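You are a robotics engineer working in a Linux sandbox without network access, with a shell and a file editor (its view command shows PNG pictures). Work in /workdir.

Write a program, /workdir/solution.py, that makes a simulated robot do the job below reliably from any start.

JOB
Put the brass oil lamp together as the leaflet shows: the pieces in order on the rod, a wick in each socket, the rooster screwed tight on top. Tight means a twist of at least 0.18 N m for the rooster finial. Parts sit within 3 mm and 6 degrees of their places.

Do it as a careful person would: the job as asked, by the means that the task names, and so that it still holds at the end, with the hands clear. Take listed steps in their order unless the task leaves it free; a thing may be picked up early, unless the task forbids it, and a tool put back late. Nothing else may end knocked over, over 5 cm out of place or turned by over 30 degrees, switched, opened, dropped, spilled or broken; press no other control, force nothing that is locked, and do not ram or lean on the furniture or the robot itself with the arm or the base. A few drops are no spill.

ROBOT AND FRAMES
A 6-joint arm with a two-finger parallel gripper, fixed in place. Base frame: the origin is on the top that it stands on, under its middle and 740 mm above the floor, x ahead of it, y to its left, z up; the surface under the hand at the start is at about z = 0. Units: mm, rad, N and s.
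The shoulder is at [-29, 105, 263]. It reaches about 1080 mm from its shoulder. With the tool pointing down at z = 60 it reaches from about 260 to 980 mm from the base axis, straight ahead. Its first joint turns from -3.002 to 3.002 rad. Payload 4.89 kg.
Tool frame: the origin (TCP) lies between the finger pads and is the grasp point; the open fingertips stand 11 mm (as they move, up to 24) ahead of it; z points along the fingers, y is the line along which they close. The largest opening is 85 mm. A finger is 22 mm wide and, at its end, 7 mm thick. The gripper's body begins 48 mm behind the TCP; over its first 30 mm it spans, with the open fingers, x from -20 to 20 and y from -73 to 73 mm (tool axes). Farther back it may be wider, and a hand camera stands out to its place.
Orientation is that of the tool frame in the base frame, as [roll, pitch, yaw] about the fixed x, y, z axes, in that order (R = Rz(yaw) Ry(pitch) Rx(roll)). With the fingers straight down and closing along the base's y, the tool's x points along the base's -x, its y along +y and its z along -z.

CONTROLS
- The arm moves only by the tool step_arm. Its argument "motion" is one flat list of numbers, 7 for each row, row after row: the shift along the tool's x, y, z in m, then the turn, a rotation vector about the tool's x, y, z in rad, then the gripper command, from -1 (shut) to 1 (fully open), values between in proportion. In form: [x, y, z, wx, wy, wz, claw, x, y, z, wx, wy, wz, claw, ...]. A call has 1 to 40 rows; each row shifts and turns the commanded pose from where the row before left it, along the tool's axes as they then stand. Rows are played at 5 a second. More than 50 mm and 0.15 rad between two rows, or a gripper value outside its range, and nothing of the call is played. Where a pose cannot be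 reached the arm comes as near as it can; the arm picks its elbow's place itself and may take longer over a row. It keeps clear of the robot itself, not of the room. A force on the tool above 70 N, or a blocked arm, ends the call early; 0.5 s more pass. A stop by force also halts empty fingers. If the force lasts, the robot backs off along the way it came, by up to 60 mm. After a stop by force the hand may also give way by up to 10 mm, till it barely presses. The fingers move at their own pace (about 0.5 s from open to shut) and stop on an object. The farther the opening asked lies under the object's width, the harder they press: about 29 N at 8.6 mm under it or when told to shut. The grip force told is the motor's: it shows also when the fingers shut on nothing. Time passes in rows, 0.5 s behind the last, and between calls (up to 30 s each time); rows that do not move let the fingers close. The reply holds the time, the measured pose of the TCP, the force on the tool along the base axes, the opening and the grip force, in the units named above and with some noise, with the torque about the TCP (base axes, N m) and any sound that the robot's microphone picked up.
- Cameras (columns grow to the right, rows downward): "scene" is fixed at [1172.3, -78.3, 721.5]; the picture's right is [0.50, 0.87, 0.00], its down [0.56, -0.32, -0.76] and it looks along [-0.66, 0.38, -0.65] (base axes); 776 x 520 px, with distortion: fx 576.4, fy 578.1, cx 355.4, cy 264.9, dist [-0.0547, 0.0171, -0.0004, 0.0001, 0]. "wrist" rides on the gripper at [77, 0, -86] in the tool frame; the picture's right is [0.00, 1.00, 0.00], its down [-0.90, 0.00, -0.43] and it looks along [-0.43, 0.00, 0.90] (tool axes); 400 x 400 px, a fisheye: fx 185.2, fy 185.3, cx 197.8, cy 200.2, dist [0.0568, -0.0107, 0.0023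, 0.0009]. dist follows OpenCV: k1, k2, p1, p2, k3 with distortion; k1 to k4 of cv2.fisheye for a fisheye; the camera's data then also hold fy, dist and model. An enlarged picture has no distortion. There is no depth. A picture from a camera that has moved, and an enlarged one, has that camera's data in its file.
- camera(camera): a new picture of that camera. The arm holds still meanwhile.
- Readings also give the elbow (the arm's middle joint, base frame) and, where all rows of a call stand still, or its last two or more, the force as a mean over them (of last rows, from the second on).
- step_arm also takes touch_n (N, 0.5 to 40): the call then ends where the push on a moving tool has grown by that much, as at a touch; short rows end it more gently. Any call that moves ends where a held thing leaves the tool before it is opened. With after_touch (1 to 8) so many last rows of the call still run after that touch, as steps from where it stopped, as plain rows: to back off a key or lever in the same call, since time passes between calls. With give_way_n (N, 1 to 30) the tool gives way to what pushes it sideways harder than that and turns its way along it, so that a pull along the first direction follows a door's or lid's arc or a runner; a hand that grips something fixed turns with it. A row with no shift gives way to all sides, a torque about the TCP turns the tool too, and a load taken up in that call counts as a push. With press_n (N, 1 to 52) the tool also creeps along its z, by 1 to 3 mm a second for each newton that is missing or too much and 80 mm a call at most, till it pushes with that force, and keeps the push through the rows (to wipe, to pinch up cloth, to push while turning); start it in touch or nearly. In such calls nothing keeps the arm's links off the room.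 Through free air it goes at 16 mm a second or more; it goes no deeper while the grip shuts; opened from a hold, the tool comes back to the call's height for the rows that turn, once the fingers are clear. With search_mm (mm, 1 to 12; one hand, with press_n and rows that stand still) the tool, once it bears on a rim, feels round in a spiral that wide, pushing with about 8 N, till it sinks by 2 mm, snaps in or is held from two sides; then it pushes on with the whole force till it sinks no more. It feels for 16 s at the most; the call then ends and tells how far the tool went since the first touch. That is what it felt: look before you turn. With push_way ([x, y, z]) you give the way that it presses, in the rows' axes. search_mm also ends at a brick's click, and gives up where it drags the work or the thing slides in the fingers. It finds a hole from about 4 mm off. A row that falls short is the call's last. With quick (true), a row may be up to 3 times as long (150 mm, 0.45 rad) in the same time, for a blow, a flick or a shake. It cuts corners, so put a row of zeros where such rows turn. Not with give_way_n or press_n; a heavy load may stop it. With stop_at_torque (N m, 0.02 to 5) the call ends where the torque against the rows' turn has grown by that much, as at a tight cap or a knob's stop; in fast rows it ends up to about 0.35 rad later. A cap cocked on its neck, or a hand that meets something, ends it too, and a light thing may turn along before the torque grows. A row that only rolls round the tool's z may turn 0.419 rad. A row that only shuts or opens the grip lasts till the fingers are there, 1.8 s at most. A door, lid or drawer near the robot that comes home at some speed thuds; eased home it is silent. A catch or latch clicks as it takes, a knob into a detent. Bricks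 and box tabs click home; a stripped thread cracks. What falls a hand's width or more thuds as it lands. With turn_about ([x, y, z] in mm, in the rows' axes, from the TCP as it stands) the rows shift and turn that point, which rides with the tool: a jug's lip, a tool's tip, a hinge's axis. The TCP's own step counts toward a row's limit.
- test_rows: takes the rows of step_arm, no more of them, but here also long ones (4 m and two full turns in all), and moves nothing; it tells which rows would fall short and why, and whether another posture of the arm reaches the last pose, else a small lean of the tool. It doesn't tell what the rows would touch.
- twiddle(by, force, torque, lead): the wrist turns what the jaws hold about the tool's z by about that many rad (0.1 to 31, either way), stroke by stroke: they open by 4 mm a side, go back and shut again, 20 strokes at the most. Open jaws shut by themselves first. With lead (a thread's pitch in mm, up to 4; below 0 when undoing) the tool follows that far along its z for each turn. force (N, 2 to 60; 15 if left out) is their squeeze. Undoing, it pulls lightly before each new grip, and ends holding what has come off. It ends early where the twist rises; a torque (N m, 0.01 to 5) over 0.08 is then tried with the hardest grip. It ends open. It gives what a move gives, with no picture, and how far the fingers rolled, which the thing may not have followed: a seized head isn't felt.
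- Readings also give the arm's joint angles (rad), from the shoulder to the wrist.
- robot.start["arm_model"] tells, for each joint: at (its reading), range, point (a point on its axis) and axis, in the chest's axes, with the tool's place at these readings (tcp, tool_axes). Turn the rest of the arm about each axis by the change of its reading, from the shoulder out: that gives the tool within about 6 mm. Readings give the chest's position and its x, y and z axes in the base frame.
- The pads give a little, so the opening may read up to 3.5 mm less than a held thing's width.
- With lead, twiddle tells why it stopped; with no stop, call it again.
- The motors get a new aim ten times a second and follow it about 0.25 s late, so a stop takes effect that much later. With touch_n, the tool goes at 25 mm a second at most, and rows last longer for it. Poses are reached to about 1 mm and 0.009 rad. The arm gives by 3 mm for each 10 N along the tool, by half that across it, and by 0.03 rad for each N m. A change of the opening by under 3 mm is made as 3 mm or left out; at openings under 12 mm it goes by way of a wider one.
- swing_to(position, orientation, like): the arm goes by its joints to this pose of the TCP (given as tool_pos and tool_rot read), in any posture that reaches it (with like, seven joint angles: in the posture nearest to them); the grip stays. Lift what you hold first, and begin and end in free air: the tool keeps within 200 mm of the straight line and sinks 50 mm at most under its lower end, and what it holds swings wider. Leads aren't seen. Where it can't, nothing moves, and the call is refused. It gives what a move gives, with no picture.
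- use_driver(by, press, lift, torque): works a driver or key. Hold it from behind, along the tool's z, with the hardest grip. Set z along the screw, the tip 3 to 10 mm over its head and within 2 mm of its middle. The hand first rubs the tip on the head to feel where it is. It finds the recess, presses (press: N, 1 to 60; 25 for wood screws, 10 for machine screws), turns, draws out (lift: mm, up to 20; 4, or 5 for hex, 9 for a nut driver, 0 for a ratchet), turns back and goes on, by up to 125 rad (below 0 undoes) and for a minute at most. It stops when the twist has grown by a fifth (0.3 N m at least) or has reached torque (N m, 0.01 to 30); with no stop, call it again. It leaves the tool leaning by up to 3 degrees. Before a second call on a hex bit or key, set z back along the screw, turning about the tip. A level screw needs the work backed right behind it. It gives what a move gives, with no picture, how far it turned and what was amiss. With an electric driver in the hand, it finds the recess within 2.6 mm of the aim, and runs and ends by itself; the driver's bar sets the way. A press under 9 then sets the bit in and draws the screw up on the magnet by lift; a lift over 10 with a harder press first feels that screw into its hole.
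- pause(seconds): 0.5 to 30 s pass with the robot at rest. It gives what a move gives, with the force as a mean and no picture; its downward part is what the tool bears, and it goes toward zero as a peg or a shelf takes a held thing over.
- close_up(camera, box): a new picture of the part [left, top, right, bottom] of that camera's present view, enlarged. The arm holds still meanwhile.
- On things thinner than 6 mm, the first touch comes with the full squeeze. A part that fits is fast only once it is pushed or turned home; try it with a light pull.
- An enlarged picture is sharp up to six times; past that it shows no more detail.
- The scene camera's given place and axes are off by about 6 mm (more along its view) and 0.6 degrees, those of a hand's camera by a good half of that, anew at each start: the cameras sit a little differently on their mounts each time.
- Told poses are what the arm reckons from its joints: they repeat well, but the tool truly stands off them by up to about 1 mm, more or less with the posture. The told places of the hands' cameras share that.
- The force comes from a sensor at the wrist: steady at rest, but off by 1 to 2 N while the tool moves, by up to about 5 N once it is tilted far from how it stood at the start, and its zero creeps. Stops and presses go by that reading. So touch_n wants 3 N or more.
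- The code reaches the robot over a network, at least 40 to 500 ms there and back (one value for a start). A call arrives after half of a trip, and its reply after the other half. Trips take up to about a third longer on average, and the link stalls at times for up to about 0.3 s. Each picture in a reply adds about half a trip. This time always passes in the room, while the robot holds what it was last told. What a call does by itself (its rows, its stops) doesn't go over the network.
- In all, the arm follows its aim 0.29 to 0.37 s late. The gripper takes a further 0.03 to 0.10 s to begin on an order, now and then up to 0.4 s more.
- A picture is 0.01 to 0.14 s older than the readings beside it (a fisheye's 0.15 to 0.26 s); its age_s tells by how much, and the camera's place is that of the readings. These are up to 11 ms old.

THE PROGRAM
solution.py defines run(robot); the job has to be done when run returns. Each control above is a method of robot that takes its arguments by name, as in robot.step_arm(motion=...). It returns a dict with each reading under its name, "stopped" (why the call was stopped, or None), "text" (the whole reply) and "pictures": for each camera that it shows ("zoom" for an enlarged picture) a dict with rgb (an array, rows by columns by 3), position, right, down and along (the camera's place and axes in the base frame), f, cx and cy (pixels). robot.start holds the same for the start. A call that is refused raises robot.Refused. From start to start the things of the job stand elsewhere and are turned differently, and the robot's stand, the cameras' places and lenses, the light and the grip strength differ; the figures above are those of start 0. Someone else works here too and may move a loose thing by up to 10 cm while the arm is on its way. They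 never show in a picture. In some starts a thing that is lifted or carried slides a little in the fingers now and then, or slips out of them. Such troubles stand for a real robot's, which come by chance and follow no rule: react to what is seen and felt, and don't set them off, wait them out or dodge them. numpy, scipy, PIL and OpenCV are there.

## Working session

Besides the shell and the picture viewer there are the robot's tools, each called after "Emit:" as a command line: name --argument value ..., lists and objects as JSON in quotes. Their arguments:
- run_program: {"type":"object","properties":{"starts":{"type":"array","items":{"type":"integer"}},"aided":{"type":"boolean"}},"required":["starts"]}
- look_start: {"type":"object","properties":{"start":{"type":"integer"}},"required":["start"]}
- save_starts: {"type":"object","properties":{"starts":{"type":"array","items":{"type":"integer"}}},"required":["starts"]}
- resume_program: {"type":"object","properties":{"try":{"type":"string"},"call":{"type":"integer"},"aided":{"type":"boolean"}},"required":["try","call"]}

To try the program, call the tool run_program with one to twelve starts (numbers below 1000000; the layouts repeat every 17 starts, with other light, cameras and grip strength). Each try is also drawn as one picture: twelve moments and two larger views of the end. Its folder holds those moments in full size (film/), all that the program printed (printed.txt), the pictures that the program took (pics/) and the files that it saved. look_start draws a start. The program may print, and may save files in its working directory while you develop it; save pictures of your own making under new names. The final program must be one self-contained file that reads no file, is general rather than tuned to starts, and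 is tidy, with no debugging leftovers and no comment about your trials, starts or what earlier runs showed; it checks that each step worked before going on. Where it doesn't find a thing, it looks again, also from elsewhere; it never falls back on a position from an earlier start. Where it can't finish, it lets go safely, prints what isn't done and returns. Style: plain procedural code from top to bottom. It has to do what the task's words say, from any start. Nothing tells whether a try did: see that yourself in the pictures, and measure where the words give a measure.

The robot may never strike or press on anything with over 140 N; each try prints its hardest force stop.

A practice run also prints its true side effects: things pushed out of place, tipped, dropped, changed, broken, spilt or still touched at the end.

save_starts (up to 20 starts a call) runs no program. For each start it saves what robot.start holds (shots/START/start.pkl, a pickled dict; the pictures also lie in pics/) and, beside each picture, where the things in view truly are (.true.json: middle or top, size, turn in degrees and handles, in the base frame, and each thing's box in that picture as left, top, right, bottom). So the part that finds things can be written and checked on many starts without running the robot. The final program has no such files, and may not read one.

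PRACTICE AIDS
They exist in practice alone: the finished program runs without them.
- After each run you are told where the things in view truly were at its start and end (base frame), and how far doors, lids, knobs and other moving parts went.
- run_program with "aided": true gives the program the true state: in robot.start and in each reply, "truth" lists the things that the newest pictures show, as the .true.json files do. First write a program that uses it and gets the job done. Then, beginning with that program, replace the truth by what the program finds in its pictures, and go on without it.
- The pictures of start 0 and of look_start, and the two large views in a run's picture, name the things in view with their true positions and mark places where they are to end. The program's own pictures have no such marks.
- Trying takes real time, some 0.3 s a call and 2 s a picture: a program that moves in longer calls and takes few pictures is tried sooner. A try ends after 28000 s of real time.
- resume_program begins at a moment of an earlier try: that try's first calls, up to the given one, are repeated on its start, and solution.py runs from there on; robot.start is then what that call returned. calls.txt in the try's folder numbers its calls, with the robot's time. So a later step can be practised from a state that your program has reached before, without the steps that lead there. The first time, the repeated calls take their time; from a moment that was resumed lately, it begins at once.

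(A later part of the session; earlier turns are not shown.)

Emit:
run_program --starts '[1014,1015,1017,1033,1023,1041,1003,1004,1027,1011]' --aided true

```text
start 1014: the program ran to its end; ended at 1163 s after 510 calls; force stops 0; side effects: none; picture: runs/031_start1014/film.png
truly, at the start (base frame, mm): oil lamp foot middle [344.0, 181.0, 119.0], turned -172.0 degrees; tall baluster middle [415.0, 336.0, 24.0], turned 116.0 degrees; flat lamp collar middle [796.0, 126.0, 7.0], turned -65.0 degrees; large oil dish middle [170.0, 371.0, 14.0], turned -54.0 degrees; ball bead middle [311.0, 383.0, 13.0], turned -46.0 degrees; waisted baluster middle [727.0, 542.0, 16.0], turned 147.0 degrees; small oil dish middle [858.0, 308.0, 12.0], turned 92.0 degrees; cone bead middle [569.0, 303.0, 10.0], turned -71.0 degrees; lamp wick middle [706.0, 368.0, 18.0], turned 10.0 degrees; lamp wick middle [726.0, 478.0, 18.0], turned 101.0 degrees; lamp wick middle [639.0, 67.0, 18.0], turned -82.0 degrees; lamp wick middle [681.0, 276.0, 18.0], turned -151.0 degrees; lamp wick middle [605.0, 256.0, 18.0], turned 175.0 degrees; rooster finial middle [483.0, 141.0, 10.0], turned 75.0 degrees
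truly, at the end (base frame, mm): oil lamp foot middle [369.0, 150.0, 119.0], turned -170.0 degrees; large oil dish middle [365.0, 146.0, 114.0], turned -44.0 degrees; ball bead middle [369.0, 150.0, 141.0], turned -117.0 degrees; waisted baluster middle [369.0, 150.0, 170.0], turned -115.0 degrees; small oil dish middle [370.0, 153.0, 197.0], turned 172.0 degrees; cone bead middle [369.0, 150.0, 219.0], turned -73.0 degrees; lamp wick middle [389.0, 113.0, 123.0], turned -141.0 degrees; lamp wick middle [339.0, 119.0, 123.0], turned 91.0 degrees; lamp wick middle [374.0, 193.0, 123.0], turned 171.0 degrees; lamp wick middle [411.0, 158.0, 123.0], turned 64.0 degrees; rooster finial middle [371.0, 150.0, 261.0], turned 167.0 degrees
285 Trouble: the hand met something on its way down to the waisted baluster.
510 The lamp is assembled and the rooster is tight.

start 1015: the program ran to its end; ended at 1074 s after 489 calls; force stops 0; side effects: none; picture: runs/031_start1015/film.png
truly, at the start (base frame, mm): oil lamp foot middle [584.0, -196.0, 119.0], turned -43.0 degrees; tall baluster middle [381.0, -274.0, 24.0], turned 108.0 degrees; flat lamp collar middle [868.0, -233.0, 7.0], turned -168.0 degrees; large oil dish middle [430.0, -54.0, 14.0], turned 86.0 degrees; ball bead middle [560.0, -322.0, 13.0], turned -127.0 degrees; waisted baluster middle [688.0, -394.0, 16.0], turned 28.0 degrees; small oil dish middle [752.0, -564.0, 12.0], turned -49.0 degrees; cone bead middle [428.0, -413.0, 10.0], turned 17.0 degrees; lamp wick middle [912.0, -423.0, 18.0], turned 15.0 degrees; lamp wick middle [913.0, -291.0, 18.0], turned 55.0 degrees; lamp wick middle [658.0, -317.0, 18.0], turned 174.0 degrees; lamp wick middle [639.0, -379.0,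 18.0], turned -5.0 degrees; lamp wick middle [681.0, -279.0, 18.0], turned 7.0 degrees; rooster finial middle [680.0, -485.0, 10.0], turned 121.0 degrees; lamp leaflet middle [537.0, 203.0, 133.0], turned -53.0 degrees
truly, at the end (base frame, mm): oil lamp foot middle [587.0, -201.0, 119.0], turned -56.0 degrees; tall baluster middle [586.0, -201.0, 64.0], turned 53.0 degrees; large oil dish middle [591.0, -198.0, 114.0], turned 126.0 degrees; ball bead middle [586.0, -201.0, 141.0], turned 138.0 degrees; waisted baluster middle [587.0, -201.0, 170.0], turned 120.0 degrees; small oil dish middle [585.0, -204.0, 197.0], turned -19.0 degrees; cone bead middle [586.0, -201.0, 219.0], turned 34.0 degrees; lamp wick middle [573.0, -160.0, 123.0], turned -25.0 degrees; lamp wick middle [543.0, -201.0, 123.0], turned 37.0 degrees; lamp wick middle [573.0, -242.0, 123.0], turned 135.0 degrees; lamp wick middle [621.0, -175.0, 123.0], turned -128.0 degrees; lamp wick middle [621.0, -226.0, 123.0], turned 90.0 degrees; rooster finial middle [588.0, -200.0, 261.0], turned -138.0 degrees; lamp leaflet middle [537.0, 203.0, 133.0], turned -53.0 degrees
489 The lamp is assembled and the rooster is tight.

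start 1017: the program ran to its end; ended at 1178 s after 546 calls; force stops 0; side effects: none; picture: runs/031_start1017/film.png
truly, at the start (base frame, mm): oil lamp foot middle [298.0, -536.0, 119.0], turned 178.0 degrees; tall baluster middle [226.0, -372.0, 24.0], turned 161.0 degrees; flat lamp collar middle [28.0, -625.0, 7.0], turned -127.0 degrees; large oil dish middle [401.0, -272.0, 14.0], turned 90.0 degrees; ball bead middle [244.0, -309.0, 13.0], turned 85.0 degrees; waisted baluster middle [399.0, -404.0, 16.0], turned 113.0 degrees; small oil dish middle [599.0, -700.0, 12.0], turned 164.0 degrees; cone bead middle [228.0, -101.0, 10.0], turned -107.0 degrees; lamp wick middle [345.0, -423.0, 18.0], turned 121.0 degrees; lamp wick middle [321.0, -686.0, 18.0], turned -145.0 degrees; lamp wick middle [544.0, -609.0, 18.0], turned -40.0 degrees; lamp wick middle [481.0, -616.0, 18.0], turned 142.0 degrees; lamp wick middle [181.0, -625.0, 18.0], turned -88.0 degrees; rooster finial middle [432.0, -544.0, 10.0], turned -126.0 degrees; wick rack middle [420.0, -700.0, 7.0], turned -90.0 degrees
truly, at the end (base frame, mm): oil lamp foot middle [298.0, -536.0, 119.0], turned 178.0 degrees; tall baluster middle [297.0, -536.0, 64.0], turned -154.0 degrees; large oil dish middle [302.0, -533.0, 114.0], turned 116.0 degrees; ball bead middle [297.0, -536.0, 141.0], turned 175.0 degrees; waisted baluster middle [298.0, -535.0, 170.0], turned 132.0 degrees; small oil dish middle [300.0, -538.0, 197.0], turned 43.0 degrees; cone bead middle [297.0, -536.0, 219.0], turned -132.0 degrees; lamp wick middle [255.0, -528.0, 123.0], turned -99.0 degrees; lamp wick middle [327.0, -566.0, 123.0], turned -61.0 degrees; lamp wick middle [278.0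, -573.0, 123.0], turned -79.0 degrees; lamp wick middle [336.0, -516.0, 123.0], turned 160.0 degrees; lamp wick middle [291.0, -493.0, 123.0], turned 120.0 degrees; rooster finial middle [296.0, -536.0, 261.0], turned 13.0 degrees; lamp leaflet middle [603.0, -217.0, 133.0], turned -88.0 degrees
546 The lamp is assembled and the rooster is tight.

start 1033: the program ran to its end; ended at 1112 s after 568 calls; force stops 0; side effects: none; picture: runs/031_start1033/film.png
truly, at the start (base frame, mm): oil lamp foot middle [219.0, 493.0, 119.0], turned 112.0 degrees; tall baluster middle [128.0, 243.0, 24.0], turned -159.0 degrees; flat lamp collar middle [333.0, 388.0, 7.0], turned 73.0 degrees; large oil dish middle [-13.0, 420.0, 14.0], turned -129.0 degrees; ball bead middle [309.0, 267.0, 13.0], turned 83.0 degrees; waisted baluster middle [438.0, 485.0, 16.0], turned -135.0 degrees; small oil dish middle [603.0, 670.0, 12.0], turned 96.0 degrees; cone bead middle [-98.0, 310.0, 10.0], turned 79.0 degrees; lamp wick middle [240.0, 798.0, 18.0], turned 161.0 degrees; lamp wick middle [414.0, 714.0, 18.0], turned -24.0 degrees; lamp wick middle [455.0, 430.0, 18.0], turned 142.0 degrees; lamp wick middle [477.0, 790.0, 18.0], turned -179.0 degrees; lamp wick middle [498.0, 498.0, 18.0], turned 80.0 degrees; rooster finial middle [398.0, 601.0, 10.0], turned 172.0 degrees
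truly, at the end (base frame, mm): oil lamp foot middle [219.0, 492.0, 119.0], turned 112.0 degrees; tall baluster middle [219.0, 492.0, 64.0], turned 43.0 degrees; large oil dish middle [222.0, 497.0, 114.0], turned 137.0 degrees; ball bead middle [219.0, 492.0, 141.0], turned 97.0 degrees; waisted baluster middle [219.0, 492.0, 170.0], turned -121.0 degrees; small oil dish middle [222.0, 491.0, 197.0], turned 65.0 degrees; cone bead middle [219.0, 492.0, 219.0], turned -101.0 degrees; lamp wick middle [247.0, 524.0, 123.0], turned -110.0 degrees; lamp wick middle [213.0, 450.0, 123.0], turned 0.0 degrees; lamp wick middle [258.0, 475.0, 123.0], turned -172.0 degrees; lamp wick middle [198.0, 530.0, 123.0], turned 55.0 degrees; lamp wick middle [176.0, 484.0, 123.0], turned 80.0 degrees; rooster finial middle [220.0, 492.0, 261.0], turned 151.0 degrees
460 Trouble: the rooster does not catch on the thread.
568 The lamp is assembled and the rooster is tight.

start 1023: the program ran to its end; ended at 1005 s after 502 calls; force stops 0; side effects: none; picture: runs/031_start1023/film.png
truly, at the start (base frame, mm): oil lamp foot middle [420.0, 108.0, 119.0], turned 176.0 degrees; tall baluster middle [353.0, 425.0, 24.0], turned 13.0 degrees; flat lamp collar middle [461.0, 266.0, 7.0], turned 23.0 degrees; large oil dish middle [218.0, 385.0, 14.0], turned 5.0 degrees; ball bead middle [260.0, 199.0, 13.0], turned 67.0 degrees; waisted baluster middle [584.0, 271.0, 16.0], turned -149.0 degrees; small oil dish middle [638.0, 167.0, 12.0], turned 175.0 degrees; cone bead middle [187.0, 215.0, 10.0], turned 4.0 degrees; lamp wick middle [673.0, 346.0, 18.0], turned 22.0 degrees; lamp wick middle [451.0, 445.0, 18.0], turned 0.0 degrees; lamp wick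 middle [838.0, 259.0, 18.0], turned -2.0 degrees; lamp wick middle [613.0, 366.0, 18.0], turned -176.0 degrees; lamp wick middle [761.0, 600.0, 18.0], turned 160.0 degrees; rooster finial middle [378.0, 281.0, 10.0], turned 71.0 degrees
truly, at the end (base frame, mm): oil lamp foot middle [401.0, 25.0, 119.0], turned 179.0 degrees; tall baluster middle [402.0, 25.0, 64.0], turned 42.0 degrees; large oil dish middle [403.0, 31.0, 114.0], turned 165.0 degrees; ball bead middle [402.0, 25.0, 141.0], turned -153.0 degrees; waisted baluster middle [402.0, 26.0, 170.0], turned -54.0 degrees; small oil dish middle [402.0, 29.0, 197.0], turned 165.0 degrees; cone bead middle [401.0, 25.0, 219.0], turned -58.0 degrees; lamp wick middle [368.0, -1.0, 123.0], turned -4.0 degrees; lamp wick middle [416.0, -14.0, 123.0], turned 20.0 degrees; lamp wick middle [444.0, 28.0, 123.0], turned 161.0 degrees; lamp wick middle [365.0, 49.0, 123.0], turned -146.0 degrees; lamp wick middle [412.0, 67.0, 123.0], turned 14.0 degrees; rooster finial middle [401.0, 24.0, 261.0], turned 74.0 degrees
502 The lamp is assembled and the rooster is tight.

start 1041: the program ran to its end; ended at 1181 s after 502 calls; force stops 0; side effects: none; picture: runs/031_start1041/film.png
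truly, at the start (base frame, mm): oil lamp foot middle [612.0, -185.0, 119.0], turned -41.0 degrees; tall baluster middle [500.0, -358.0, 24.0], turned 35.0 degrees; flat lamp collar middle [708.0, -588.0, 7.0], turned 106.0 degrees; large oil dish middle [359.0, 39.0, 14.0], turned 82.0 degrees; ball bead middle [428.0, -161.0, 13.0], turned -89.0 degrees; waisted baluster middle [875.0, -226.0, 16.0], turned 50.0 degrees; small oil dish middle [868.0, -517.0, 12.0], turned 59.0 degrees; cone bead middle [578.0, -65.0, 10.0], turned 39.0 degrees; lamp wick middle [769.0, -488.0, 18.0], turned 79.0 degrees; lamp wick middle [873.0, -408.0, 18.0], turned 175.0 degrees; lamp wick middle [641.0, -66.0, 18.0], turned -43.0 degrees; lamp wick middle [731.0, -476.0, 18.0], turned 41.0 degrees; lamp wick middle [685.0, -298.0, 18.0], turned 155.0 degrees; rooster finial middle [896.0, -127.0, 10.0], turned -41.0 degrees; lamp leaflet middle [556.0, 191.0, 133.0], turned -52.0 degrees
truly, at the end (base frame, mm): oil lamp foot middle [613.0, -188.0, 119.0], turned -42.0 degrees; tall baluster middle [613.0, -188.0, 64.0], turned 63.0 degrees; large oil dish middle [617.0, -183.0, 114.0], turned 137.0 degrees; ball bead middle [613.0, -188.0, 141.0], turned -134.0 degrees; waisted baluster middle [613.0, -188.0, 170.0], turned -10.0 degrees; small oil dish middle [616.0, -189.0, 197.0], turned 64.0 degrees; cone bead middle [612.0, -188.0, 219.0], turned -23.0 degrees; lamp wick middle [608.0, -230.0, 123.0], turned -169.0 degrees; lamp wick middle [592.0, -149.0, 123.0], turned 143.0 degrees; lamp wick middle [642.0, -156.0, 123.0], turned -126.0 degrees; lamp wick middle [571.0, -196.0, 123.0], turned 71.0 degrees; lamp wick middle [652.0, -206.0, 123.0], turned -141.0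 degrees; rooster finial middle [612.0, -189.0, 261.0], turned 57.0 degrees; lamp leaflet middle [556.0, 191.0, 133.0], turned -52.0 degrees
502 The lamp is assembled and the rooster is tight.

start 1003: the program ran to its end; ended at 917 s after 467 calls; force stops 0; side effects: none; picture: runs/031_start1003/film.png
truly, at the start (base frame, mm): oil lamp foot middle [500.0, 315.0, 119.0], turned 0.0 degrees; tall baluster middle [328.0, 290.0, 24.0], turned -16.0 degrees; flat lamp collar middle [457.0, 438.0, 7.0], turned 156.0 degrees; large oil dish middle [243.0, 412.0, 14.0], turned 85.0 degrees; ball bead middle [330.0, 58.0, 13.0], turned -45.0 degrees; waisted baluster middle [319.0, 147.0, 16.0], turned 93.0 degrees; small oil dish middle [856.0, 321.0, 12.0], turned -18.0 degrees; cone bead middle [215.0, 234.0, 10.0], turned 146.0 degrees; lamp wick middle [618.0, 202.0, 18.0], turned 31.0 degrees; lamp wick middle [721.0, 227.0, 18.0], turned 145.0 degrees; lamp wick middle [520.0, 166.0, 18.0], turned -19.0 degrees; lamp wick middle [547.0, 201.0, 18.0], turned 159.0 degrees; lamp wick middle [654.0, 311.0, 18.0], turned -144.0 degrees; rooster finial middle [561.0, 569.0, 10.0], turned 91.0 degrees
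truly, at the end (base frame, mm): oil lamp foot middle [502.0, 316.0, 119.0], turned -2.0 degrees; tall baluster middle [502.0, 317.0, 64.0], turned -98.0 degrees; large oil dish middle [503.0, 311.0, 114.0], turned 15.0 degrees; ball bead middle [502.0, 316.0, 141.0], turned -77.0 degrees; waisted baluster middle [502.0, 316.0, 170.0], turned 19.0 degrees; small oil dish middle [503.0, 313.0, 197.0], turned 13.0 degrees; cone bead middle [502.0, 316.0, 219.0], turned -31.0 degrees; lamp wick middle [465.0, 293.0, 123.0], turned 160.0 degrees; lamp wick middle [513.0, 275.0, 123.0], turned 15.0 degrees; lamp wick middle [545.0, 314.0, 123.0], turned -106.0 degrees; lamp wick middle [517.0, 357.0, 123.0], turned -45.0 degrees; rooster finial middle [501.0, 318.0, 261.0], turned -67.0 degrees
467 The lamp is assembled and the rooster is tight.

start 1004: the program ran to its end; ended at 1152 s after 516 calls; force stops 0; side effects: none; picture: runs/031_start1004/film.png
truly, at the start (base frame, mm): oil lamp foot middle [572.0, -284.0, 119.0], turned -47.0 degrees; tall baluster middle [406.0, -141.0, 24.0], turned 37.0 degrees; flat lamp collar middle [609.0, -532.0, 7.0], turned -107.0 degrees; large oil dish middle [427.0, 67.0, 14.0], turned -51.0 degrees; ball bead middle [476.0, -98.0, 13.0], turned -119.0 degrees; waisted baluster middle [760.0, -501.0, 16.0], turned 15.0 degrees; small oil dish middle [838.0, -434.0, 12.0], turned -51.0 degrees; cone bead middle [339.0, -56.0, 10.0], turned 103.0 degrees; lamp wick middle [730.0, -437.0, 18.0], turned 126.0 degrees; lamp wick middle [644.0, -166.0, 18.0], turned 22.0 degrees; lamp wick middle [772.0, -320.0, 18.0], turned 160.0 degrees; lamp wick middle [652.0, -340.0, 18.0], turned 55.0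 degrees; lamp wick middle [506.0, -443.0, 18.0], turned -73.0 degrees; rooster finial middle [388.0, -359.0, 10.0], turned -62.0 degrees; lamp leaflet middle [635.0, 149.0, 133.0], turned -43.0 degrees; wick rack middle [792.0, -269.0, 7.0], turned -45.0 degrees
truly, at the end (base frame, mm): oil lamp foot middle [573.0, -284.0, 119.0], turned -48.0 degrees; tall baluster middle [573.0, -284.0, 64.0], turned -53.0 degrees; large oil dish middle [570.0, -288.0, 114.0], turned -27.0 degrees; ball bead middle [573.0, -284.0, 141.0], turned 161.0 degrees; waisted baluster middle [573.0, -284.0, 170.0], turned -37.0 degrees; small oil dish middle [569.0, -283.0, 197.0], turned -99.0 degrees; cone bead middle [573.0, -284.0, 219.0], turned -90.0 degrees; lamp wick middle [567.0, -241.0, 123.0], turned 34.0 degrees; lamp wick middle [603.0, -314.0, 123.0], turned -141.0 degrees; lamp wick middle [611.0, -264.0, 123.0], turned 146.0 degrees; lamp wick middle [531.0, -276.0, 123.0], turned -117.0 degrees; lamp wick middle [553.0, -321.0, 123.0], turned -13.0 degrees; rooster finial middle [574.0, -283.0, 261.0], turned -132.0 degrees
97 Trouble: the large dish is not between the open fingers.
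344 Trouble: the small dish is not between the open fingers.
516 The lamp is assembled and the rooster is tight.

start 1027: the program ran to its end; ended at 982 s after 488 calls; force stops 0; side effects: none; picture: runs/031_start1027/film.png
truly, at the start (base frame, mm): oil lamp foot middle [568.0, 282.0, 119.0], turned 165.0 degrees; tall baluster middle [668.0, 74.0, 24.0], turned -153.0 degrees; flat lamp collar middle [449.0, 105.0, 7.0], turned -67.0 degrees; large oil dish middle [238.0, 269.0, 14.0], turned 152.0 degrees; ball bead middle [388.0, -5.0, 13.0], turned 141.0 degrees; waisted baluster middle [791.0, 203.0, 16.0], turned -72.0 degrees; small oil dish middle [932.0, 347.0, 12.0], turned -123.0 degrees; cone bead middle [450.0, 307.0, 10.0], turned -96.0 degrees; lamp wick middle [671.0, 129.0, 18.0], turned 155.0 degrees; lamp wick middle [916.0, 258.0, 18.0], turned -4.0 degrees; lamp wick middle [520.0, 90.0, 18.0], turned 173.0 degrees; lamp wick middle [701.0, 155.0, 18.0], turned -89.0 degrees; lamp wick middle [823.0, 142.0, 18.0], turned 88.0 degrees; rooster finial middle [560.0, 474.0, 10.0], turned -138.0 degrees
truly, at the end (base frame, mm): oil lamp foot middle [597.0, 256.0, 119.0], turned 163.0 degrees; tall baluster middle [597.0, 255.0, 64.0], turned 141.0 degrees; large oil dish middle [601.0, 252.0, 114.0], turned 39.0 degrees; ball bead middle [597.0, 256.0, 141.0], turned -121.0 degrees; waisted baluster middle [597.0, 256.0, 170.0], turned -84.0 degrees; small oil dish middle [597.0, 259.0, 197.0], turned -174.0 degrees; cone bead middle [597.0, 256.0, 219.0], turned -92.0 degrees; lamp wick middle [556.0, 267.0, 123.0], turned 41.0 degrees; lamp wick middle [574.0, 220.0, 123.0], turned -17.0 degrees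; lamp wick middle [595.0, 299.0, 123.0], turned 78.0 degrees; lamp wick middle [637.0, 272.0, 123.0], turned 63.0 degrees; lamp wick middle [624.0, 223.0, 123.0], turned -81.0 degrees; rooster finial middle [597.0, 257.0, 261.0], turned -84.0 degrees
488 The lamp is assembled and the rooster is tight.

start 1011: the program ran to its end; ended at 1278 s after 548 calls; force stops 0; side effects: none; picture: runs/031_start1011/film.png
truly, at the start (base frame, mm): oil lamp foot middle [295.0, -544.0, 119.0], turned -168.0 degrees; tall baluster middle [23.0, -329.0, 24.0], turned 29.0 degrees; flat lamp collar middle [82.0, -739.0, 7.0], turned -110.0 degrees; large oil dish middle [243.0, -202.0, 14.0], turned 156.0 degrees; ball bead middle [50.0, -628.0, 13.0], turned -53.0 degrees; waisted baluster middle [98.0, -560.0, 16.0], turned -146.0 degrees; small oil dish middle [242.0, -925.0, 12.0], turned -102.0 degrees; cone bead middle [240.0, -365.0, 10.0], turned -98.0 degrees; lamp wick middle [167.0, -583.0, 18.0], turned 63.0 degrees; lamp wick middle [143.0, -405.0, 18.0], turned -176.0 degrees; lamp wick middle [244.0, -734.0, 18.0], turned -49.0 degrees; lamp wick middle [213.0, -679.0, 18.0], turned -145.0 degrees; lamp wick middle [257.0, -689.0, 18.0], turned -155.0 degrees; rooster finial middle [456.0, -715.0, 10.0], turned 22.0 degrees; wick rack middle [320.0, -750.0, 7.0], turned -90.0 degrees
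truly, at the end (base frame, mm): oil lamp foot middle [318.0, -463.0, 119.0], turned -169.0 degrees; tall baluster middle [318.0, -463.0, 64.0], turned 145.0 degrees; large oil dish middle [316.0, -458.0, 114.0], turned -162.0 degrees; ball bead middle [318.0, -463.0, 141.0], turned -25.0 degrees; waisted baluster middle [318.0, -463.0, 170.0], turned -84.0 degrees; small oil dish middle [315.0, -463.0, 197.0], turned -91.0 degrees; cone bead middle [318.0, -463.0, 219.0], turned -83.0 degrees; lamp wick middle [305.0, -422.0, 123.0], turned -171.0 degrees; lamp wick middle [352.0, -438.0, 123.0], turned 176.0 degrees; lamp wick middle [352.0, -488.0, 123.0], turned -94.0 degrees; lamp wick middle [305.0, -504.0, 123.0], turned -4.0 degrees; lamp wick middle [275.0, -463.0, 123.0], turned -136.0 degrees; rooster finial middle [320.0, -463.0, 261.0], turned -175.0 degrees; lamp leaflet middle [499.0, -384.0, 133.0], turned -91.0 degrees
342 Trouble: the small dish has slipped out of the fingers.
548 The lamp is assembled and the rooster is tight.
```

```bash
cd /workdir && ls && wc -l src/*.py && python3 sumr.py 031 | head -100
```

```text
__pycache__
base0.py
build.sh
cal1.py
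cal2.py
cal3.py
cal4.py
cal5.py
cal6.py
cal7.py
cal8.py
calib.py
exp
kin.py
lib.py
mont.py
off16.npy
pics
rect.py
rp.py
runs
shots
slips.py
solution.py
src
src_029
start0
sumr.py
t1.py
t10.py
t11.py
t12.py
t2.py
t3.py
t4.py
t5.py
t6.py
t7.py
t8.py
t9.py
tr.sh
tru.py
v
   52 src/a_head.py
   98 src/b_geom.py
  117 src/c_shapes.py
  100 src/d_cam.py
  128 src/e_fit.py
  199 src/f_move.py
  242 src/g_look.py
  299 src/h_pick.py
  326 src/i_build.py
  108 src/j_screw.py
   93 src/z_run.py
 1762 total
031_start1003 468 bad [] spout 2.0 [('foot', 2.0)] maxF 9 leant 0 thud 0
031_start1004 517 bad [] spout 0.0 [] maxF 10 leant 0 thud 0
031_start1011 549 bad [] spout 1.0 [('foot', 84.0)] maxF 10 leant 0 thud 0
031_start1014 511 bad [] spout 0.0 [('foot', 40.0)] maxF 12 leant 0 thud 0
031_start1015 490 bad [] spout 1.0 [('foot', 6.0)] maxF 11 leant 0 thud 0
031_start1017 547 bad [] spout 1.0 [] maxF 10 leant 0 thud 0
031_start1023 503 bad [] spout 0.0 [('foot', 85.0)] maxF 10 leant 0 thud 0
031_start1027 489 bad [] spout -3.0 [('foot', 39.0)] maxF 11 leant 0 thud 0
031_start1033 569 bad [] spout 0.0 [] maxF 10 leant 0 thud 0
031_start1041 503 bad [] spout 1.0 [('foot', 3.0)] maxF 10 leant 0 thud 0
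```

```bash
cd /workdir && cat src/a_head.py src/b_geom.py src/c_shapes.py src/d_cam.py
```

```text
"""Assemble the brass oil lamp: pieces on the rod, wicks in the sockets, rooster screwed on top.

Lengths are in mm and angles in rad.  A pose of the hand is [x, y, z, azimuth, tilt]: the fingers
close along a level line, the hand camera lies toward the azimuth, and a positive tilt leans the
hand that way.  A shape is a list of convex point sets in the frame of its thing.
"""
from types import SimpleNamespace

import cv2
import numpy as np
from scipy.spatial.transform import Rotation

UP = np.array([0.0, 0.0, 1.0])
FIFTH = 2 * np.pi / 5

# The arm and its stand.
BASE_AXIS = np.array([60.0, 0.0])
SHOULDER_HEIGHT, UPPER_ARM, FOREARM, SIDE_OFFSET, WRIST_LINK, HAND_LENGTH = 263, 425, 392, 134, 100, 242
JOINT_LOW = np.array([-2.9, -1.55, 0.16, -1.0, 0.35, -2.98])
JOINT_HIGH = np.array([2.1, 1.85, 2.78, 4.2, 2.79, 2.98])
STAND = [(x, y, 55, 105) for x in (-95, 10, 115) for y in (-185, -115, -45, 25, 95)]
STAND += [(60, 0, 80, 330), (-85, -175, 45, 1500)]
FULL_OPENING = 85.0
SHUT = 0.0
TOUCH = 5.0                                  # N of push that end a careful move
HOVER = 12.0                                 # gap between a held piece and the rod's tip while looking
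RISES = (120, 70, 35, 16, 0)                 # heights over a grip by which the hand comes down
BACK_OFF = 45.0                              # way that the opened fingers draw back along their length
LEAN, LOW_TILT = 0.73, -1.01                 # tilts of the hand that takes a lying thing and that stands it up
FETCH_TILTS = 0.04 * np.arange(-19, 19)
FOOT_SHIFT = 40.0                            # how far the foot is slid aside where it is in the way
FORK, WIDE = 15.0, 72.0                      # openings that turn the rooster loosely, and that turn round it
TIGHT, FIRM = 0.3, 0.23                      # N m of twist that are aimed at, and that do if it rises no more
AZIMUTHS = np.arange(36) * 2 * np.pi / 36
DISH_YAWS = np.arange(6) * FIFTH / 6

# The map of the wall and the leaflet: half its width, and its cells.
MAP_SPAN, MAP_CELL = 1400, 10
LEAFLET_HEIGHT, LEAFLET_LEAN = 270.0, 0.43
TABLE_HUES = np.array([-0.28, -0.145])       # of the green table in white light

job = SimpleNamespace()


class Trouble(Exception):
    """A step did not work; the text says what was seen or felt."""


class Dropped(Trouble):
    """What the fingers held has left them."""


# ---------------------------------------------------------------- geometry

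def wrap(angle, period=2 * np.pi):
    return (angle + period / 2) % period - period / 2


def heading(azimuth):
    return np.stack([np.cos(azimuth), np.sin(azimuth), 0.0 * azimuth], -1)


def azimuth_of(vector):
    return np.arctan2(vector[..., 1], vector[..., 0])


def turned(rotation_vector):
    return Rotation.from_rotvec(rotation_vector).as_matrix()


def tool_axes(pose):
    """The tool's axes, as columns, for one pose or many."""
    level, tilt = heading(pose[..., 3]), pose[..., 4:5]
    x = level * np.cos(tilt) - UP * np.sin(tilt)
    z = -level * np.sin(tilt) - UP * np.cos(tilt)
    return np.stack([x, np.cross(z, x), z], -1)


def shifted(pose, shift):
    return np.r_[pose[:3] + shift, pose[3:]]


def fingertip_reach(opening):
    """How far the fingertips stand ahead of the TCP."""
    return np.sqrt(57.0 ** 2 - (opening / 2 - 6.4) ** 2) - 33.0


def pad_corner(opening, side=1):
    """The middle between the pads' front corners on the camera's side (1) or the other (-1)."""
    return np.array([10.5 * side, 0.0, fingertip_reach(opening) - 0.5])


def pose_with(tool_point, place, azimuth, tilt):
    """The pose that brings a point of the tool frame to a place."""
    pose = np.r_[place, azimuth, tilt]
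    return shifted(pose, -tool_axes(pose) @ tool_point)


def solve_arm(poses):
    """Joint angles for the poses, and each link's ends, radius and number of covering balls."""
    axes = tool_axes(poses)
    x, z = axes[:, :, 0], axes[:, :, 2]
    wrist = poses[:, :3] - HAND_LENGTH * z
    out = wrist[:, :2] - BASE_AXIS
    q1 = azimuth_of(out) - np.arcsin(np.minimum(SIDE_OFFSET / np.linalg.norm(out, axis=1), 1))
    ahead = heading(q1)
    side = np.cross(UP, ahead)
    link = np.cross(z, side)
    link /= np.linalg.norm(link, axis=1)[:, None]
    base = np.r_[BASE_AXIS, SHOULDER_HEIGHT]
    knuckle = wrist - WRIST_LINK * link
    far, high = ((knuckle - base) * ahead).sum(1), knuckle[:, 2] - SHOULDER_HEIGHT
    bend = (far ** 2 + high ** 2 - UPPER_ARM ** 2 - FOREARM ** 2) / (2 * UPPER_ARM * FOREARM)
    q3 = np.arccos(np.clip(bend, -1, 1))
    q2 = np.arctan2(far, high) - np.arctan2(FOREARM * np.sin(q3), UPPER_ARM + FOREARM * np.cos(q3))
    q4 = q2 + q3 + np.arctan2(link[:, 2], (link * ahead).sum(1))
    q5 = np.arccos((z * side).sum(1))
    q6 = np.arctan2(-(x * np.cross(z, link)).sum(1), -(x * link).sum(1))
    elbow = base + UPPER_ARM * (ahead * np.sin(q2)[:, None] + UP * np.cos(q2)[:, None])
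    links = [(elbow + 8 * side, knuckle - (SIDE_OFFSET - 8) * side, 68, 11), (knuckle - 150 * side, knuckle, 44, 6),
             (knuckle - 20 * link, wrist, 44, 5), (wrist - 20 * z, wrist + 95 * z, 46, 4),
             ((base + elbow) / 2 + SIDE_OFFSET * side, elbow + SIDE_OFFSET * side, 80, 5)]
    return np.stack([q1, q2, q3, q4, q5, q6], 1), links


def hand_balls(opening):
    """Balls [x, y, z, radius] in the tool frame that cover the hand; the first 16 are the fingers."""
    half, tip = opening / 2, fingertip_reach(opening)
    balls = [(x, s * (half + 7), tip - back, 7.5) for s in (-1, 1) for x in (-5, 5) for back in (6, 16, 27, 38)]
    for share in np.linspace(0, 1, 4):
        y = (half + 17) * (1 - share) + (44 + half / 3) * share
        balls += [(0, s * y, (tip - 48) * (1 - share) - 78 * share, 19) for s in (-1, 1)]
    balls += [(0, y, -70, 25) for y in (-20, 20)] + [(0, 0, -118, 45)]
    balls += [(-40, y, z, 18) for y in (-8, 8) for z in (-96, -112)] + [(81, 0, -97, 21), (54, 0, -115, 14)]
    return np.array(balls, float)


def robot_balls(poses, opening, load):
    """Middles and radii of balls that cover hand, load and arm, and the joint angles."""
    joints, links = solve_arm(poses)
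    hand = np.vstack([hand_balls(opening), load])
    middles = [poses[:, None, :3] + np.einsum('nij,mj->nmi', tool_axes(poses), hand[:, :3])]
    radii = [hand[:, 3]]
    for first, last, radius, count in links:
        share = np.linspace(0, 1, count)[None, :, None]
        middles.append(first[:, None] * (1 - share) + last[:, None] * share)
        radii.append(np.full(count, radius))
    return np.hstack(middles), np.concatenate(radii), joints


# ---------------------------------------------------------------- the lamp's parts

def ring(radius, height, count=48):
    return radius * heading(np.arange(count) * 2 * np.pi / count) + height * UP


def lathe(*profiles):
    """One convex part for each list of (radius, height)."""
    return [np.vstack([ring(*point) for point in profile]) for profile in profiles]


def five_times(points):
    return [points @ turned(k * FIFTH * UP).T for k in range(5)]


def make_kind(name, solid, lines=(), period=0.0, grip=None, tilts=(0.66, 0.75), leans=(), lying_grip=None):
    """A kind of thing: its shape, the lines on its top, and the turn after which it looks the same (0 if round).

    grip is the width that the fingers take when it stands, and the height of the pads' low corners.
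    tilts are those of the hand then; a strong tilt lets the rod pass beside the hand.
    leans are the angles of its axis from the upright at which it can lie.
    lying_grip is the width that they take then, and the corners' place along its axis and under it.
    """
    points = np.vstack(solid)
    rests = [turned([-lean, 0, 0]) @ turned(flip * UP) for lean in (0, *leans)
             for flip in ([0, np.pi] if lean and period else [0])]
    return SimpleNamespace(name=name, solid=solid, lines=list(lines), period=period, rests=rests, grip=grip,
                           tilts=tilts, lying_grip=lying_grip, points=points, height=points[:, 2].max(), seat=0.0)


def bead(name, profiles, **handling):
    top = profiles[-1][-1]
    return make_kind(name, lathe(*profiles), [ring(*top), ring(BORE, top[1])], **handling)


def dish(name, bowl, spout, height, sockets=()):
    spout = np.array(spout, float)
    solid = lathe(bowl, [(13, 3), (13, height - 1), (12, height)]) + five_times(np.vstack([spout, spout * [1, -1, 1]]))
    return make_kind(name, solid, [ring(12.1, height), ring(BORE, height), *sockets], FIFTH, grip=(26, 6.7))


def rooster_solid():
    plates = [[(-4, 16), (-4, 25), (2.5, 25), (3.6, 16)],
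              [(-4, 24.7), (-13.2, 28.7), (-18, 37.9), (-1.2, 42.4), (5.9, 43.5), (14.5, 37.4), (10.6, 29.3), (2.5, 25)],
              [(-18, 37.9), (-18.1, 51.5), (-7.7, 47.8), (-1.2, 42.4)],
              [(-18.1, 51.5), (-20.7, 62.8), (-15.7, 65.9), (-11.1, 63.6), (-7.7, 47.8)],
              [(-18.1, 52.5), (-25.5, 55.8), (-20, 58.6)],
              [(5.9, 43.5), (9.2, 54.5), (16.2, 60.2), (23.8, 58.7), (27.4, 51.6), (21.2, 34.7), (14.5, 37.4)]]
    body = [np.array([(x, y, z) for x, z in plate for y in (-4.9, 4.9)]) for plate in plates]
    return lathe([(12.1, 0), (13, 1.7), (13, 12.4), (7.3, 16.8)]) + body


def pad_lines(opening):
    """The edges of the finger pads that the hand camera sees, in the tool frame."""
    half, tip, lines = opening / 2, fingertip_reach(opening), []
    for side in (-1, 1):
        face = [(12.05, side * (half + y), tip - z) for y, z in ((1.57, 4.3), (6.6, 4.3), (6.6, 38.4), (1.57, 38.4))]
        edge = [(x, side * half, tip - z) for x, z in ((9.76, 1.06), (-9.76, 1.06), (-9.76, 35))]
        lines += [np.array(face), np.array(edge[:2]), np.array(edge[1:])]
    return lines


BORE, ROD_RADIUS, ROD_TOP = 4.5, 4.0, 239.0
SOCKET, SOCKET_TOP = np.array([42.7, 0.0, 3.0]), 13.0
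FOOT = make_kind('lamp', lathe([(66, 0), (66, 5), (58.2, 12), (43.6, 19.4)], [(41, 21), (25.6, 27.2)],
                               [(25.6, 27.2), (16, 35)], [(19.2, 36.6), (19.2, 40)]), grip=(8, 45))
TALL_BALUSTER = bead('tall baluster', [[(17, 0), (17, 3.6), (13, 7.2)], [(13, 8.7), (21, 19.7), (11.6, 36)],
                                       [(11.6, 36), (11.5, 48)]],
                     grip=(23, 37.2), leans=(1.37, 1.9), lying_grip=(42, 23, 12))
COLLAR = bead('flat collar', [[(19.6, 0), (23, 2.2), (23, 10.8), (19.3, 13)]],
              grip=(46, 2.4), leans=(1.57,), lying_grip=(46, 17, 14))
BALL = bead('ball bead', [[(11.2, 0), (16.1, 6), (17.1, 13), (16.1, 20), (11, 26)]],
            grip=(34, 3.7), leans=(1.57,), lying_grip=(34, 19, 13))
WAISTED_BALUSTER = bead('waisted baluster', [[(16, 0), (16, 3.7), (9.6, 8.5)], [(9.6, 8.5), (9.6, 23)],
                                             [(9.6, 23), (16, 28.3), (16, 32)]],
                        grip=(32, 2.4), leans=(1.57,), lying_grip=(32, 31, 10))
CONE = bead('cone bead', [[(18, 0), (18.1, 7.9), (9.5, 20)]],
            grip=(36, 2.4), tilts=(0.0, 0.15), leans=(2.19, 1.57, 3.14), lying_grip=(36, 14, 13))
LARGE_DISH = dish('large dish', [(50, 0), (64.7, 16.7), (63, 17.4)],
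                  [(75.4, 0.9, 16.7), (73.7, 5.1, 16.8), (63.3, 15.2, 16.8), (49.8, 3.6, 0)], 27,
                  five_times(ring(8.6, SOCKET_TOP, 24) + SOCKET * [1, 1, 0]))
SMALL_DISH = dish('small dish', [(30.2, 0), (41.3, 11.9), (39.8, 12.4)],
                  [(48, 0.6, 11.9), (47, 3.3, 12), (40.6, 9.8, 12), (30, 2.3, 0)], 23)
WICK = make_kind('wick', lathe([(4.9, 0), (6, 1.4), (6, 21.1), (3.5, 24.1)]), [ring(3.5, 24.1)],
                 grip=(12, 12.6), tilts=(0.35, 0.5, 0.66), leans=(1.57,), lying_grip=(12, 18, 4))
WICK_TIP = np.vstack([ring(1.0, WICK.height + rise, 6) for rise in (2.5, 4.5, 6.5, 8.5)])
ROOSTER = make_kind('rooster', rooster_solid(), period=2 * np.pi,
                    grip=(10, 24), tilts=(0.0,), leans=(1.73,), lying_grip=(26, 19.5, 7.7))
PIECES = [TALL_BALUSTER, COLLAR, LARGE_DISH, BALL, WAISTED_BALUSTER, SMALL_DISH, CONE]
KINDS = [*PIECES, WICK, ROOSTER]
for under, upon in zip([FOOT, *PIECES], [*PIECES, ROOSTER]):
    upon.seat = under.seat + under.height


def placed(parts, place, axes):
    return [place + part @ axes.T for part in parts]


def lamp_with(pieces):
    """The kind of the lamp with these pieces on its rod; the wicks count with the large dish."""
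    solid = [part + piece.seat * UP for piece in [FOOT, *pieces] for part in piece.solid]
    if LARGE_DISH not in pieces:
        return make_kind('lamp', solid)
    return make_kind('lamp', solid + five_times(WICK.points + SOCKET + LARGE_DISH.seat * UP), period=FIFTH)


def make_thing(kind, place, axes, worth=1.0):
    """A thing where it was seen, how surely, and upright cylinders [x, y, radius, top] that cover it."""
    parts = placed(kind.solid, place, axes)
    cylinders = [(*place[:2], ROD_RADIUS + 1, ROD_TOP + 1)] if kind.name == 'lamp' else []
    for part in parts:
        middle, radius = cv2.minEnclosingCircle(part[:, :2].astype(np.float32))
        cylinders.append((*middle, radius, part[:, 2].max() + (11 if kind is WICK else 0)))
    return SimpleNamespace(kind=kind, place=place, axes=axes, parts=parts, cylinders=cylinders,
                           middle=np.vstack(parts).mean(0), worth=worth)


# ---------------------------------------------------------------- cameras

def camera_axes(pic):
    return np.column_stack([pic['right'], pic['down'], pic['along']])


def project(pic, points):
    """Pixels of points of the base frame."""
    local = (points - pic['position']) @ camera_axes(pic)
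    flat = local[..., :2] / np.maximum(local[..., 2:], 1.0)
    if 'dist' in pic:
        k, r = pic['dist'], np.linalg.norm(flat, axis=-1, keepdims=True) + 1e-9
        if pic['model'] == 'fisheye':
            t = np.arctan(r)
            flat = flat * t * (1 + k[0] * t ** 2 + k[1] * t ** 4 + k[2] * t ** 6 + k[3] * t ** 8) / r
        else:
            r = np.minimum(r, 1.2)
            flat = flat * (1 + k[0] * r ** 2 + k[1] * r ** 4)
    return flat * [pic['f'], pic.get('fy', pic['f'])] + [pic['cx'], pic['cy']]


def on_plane(pic, pixels, height):
    """Where the rays through pixels of a scene picture or a close-up meet a level plane."""
    flat = (pixels - np.array([pic['cx'], pic['cy']])) / [pic['f'], pic.get('fy', pic['f'])]
    if 'dist' in pic:
        square = (flat ** 2).sum(-1, keepdims=True)
        flat = flat / (1 + pic['dist'][0] * square + pic['dist'][1] * square ** 2)
    ray = flat[..., :1] * pic['right'] + flat[..., 1:] * pic['down'] + pic['along']
    return pic['position'] + ray * (height - pic['position'][2]) / np.minimum(ray[..., 2:], -0.02)


def pixels_per_mm(pic, point):
    return pic['f'] / max((point - pic['position']) @ pic['along'], 40)


def in_picture(pic, pixels, border=0):
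    size = np.array(pic['rgb'].shape[1::-1])
    return ((pixels >= border) & (pixels <= size - 1 - border)).all(-1)


def hues(rgb):
    """Red and blue against green, on a log scale: these do not change with the brightness."""
    level = np.log(np.maximum(rgb, 0) + 8)
    return level[..., 0] - level[..., 1], level[..., 2] - level[..., 1]


def disc(radius):
    return cv2.getStructuringElement(cv2.MORPH_ELLIPSE, (2 * int(radius) + 1,) * 2)


def balanced(rgb, camera):
    """The picture without the colour cast that the table has shown in this camera so far."""
    red, blue = hues(cv2.blur(rgb, (7, 7)))
    green = (red < -0.13) & (blue < -0.03) & (blue > -0.35) & (red - blue > -0.33)
    if green.mean() > 0.03:
        job.table_hues[camera].append([np.median(red[green]), np.median(blue[green])])
    red_gain, blue_gain = np.exp(TABLE_HUES - np.median(job.table_hues[camera] or [TABLE_HUES], 0))
    return rgb * np.float32([red_gain, 1, blue_gain])


def prepared(pic, camera):
    """The picture, with its camera's corrected data and with masks.

    These tell what is brass, bare work table, pale wall or leaflet, and the wood of the wick rack.
    """
    rgb = balanced(pic['rgb'].astype(np.float32), camera)
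    soft = cv2.GaussianBlur(rgb, (0, 0), 1.0)
    red, blue = hues(soft)
    brass = (blue < -0.38) & (blue + 1.2 * red < -0.05)
    lens = wrist_lens() if camera == 'wrist' else {key: job.scene_turn @ pic[key] for key in ('right', 'down', 'along')}
    return dict(pic, **lens, camera=camera, smooth=cv2.GaussianBlur(rgb, (0, 0), 0.6), brass=brass,
                bare=(red < -0.06) & (blue < (0.1 if camera == 'wrist' else -0.07)) & ~brass,
                pale=(abs(red - 0.03) < 0.11) & (abs(blue + 0.03) < 0.14) & (soft.sum(2) > 180),
                wood=(red > 0.3) & (blue < -0.2) & ~brass)


def wrist_lens():
    """The hand camera's data where the hand is now."""
    axes = job.axes @ job.wrist_axes
    return dict(position=job.place + job.axes @ job.wrist_place, right=axes[:, 0], down=axes[:, 1], along=axes[:, 2])


def close_up(camera, points, spare=0.0):
    """An enlarged picture that takes in the points, with some mm to spare around them."""
    lens = dict(job.wrist, **wrist_lens()) if camera == 'wrist' else job.scene
    size = np.array(lens['rgb'].shape[1::-1])
    pixels = project(lens, points)
    low, high = pixels.min(0), pixels.max(0)
    rim = spare * lens['f'] / np.linalg.norm(points.mean(0) - lens['position'])
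    half = size * np.clip((((high - low) / 2 + rim) / size).max(), 1 / 12, 0.25)
    middle = np.clip((low + high) / 2, half, size - half)
    box = [int(round(v)) for v in (*(middle - half), *(middle + half))]
    pic = job.robot.close_up(camera=camera, box=box)['pictures']['zoom']
    if camera == 'wrist':
        job.axes = Rotation.from_matrix(camera_axes(pic) @ job.told_axes.T).as_matrix()
        job.place = pic['position'] - job.axes @ job.told_place
    job.view = prepared(pic, camera)
    return job.view
```

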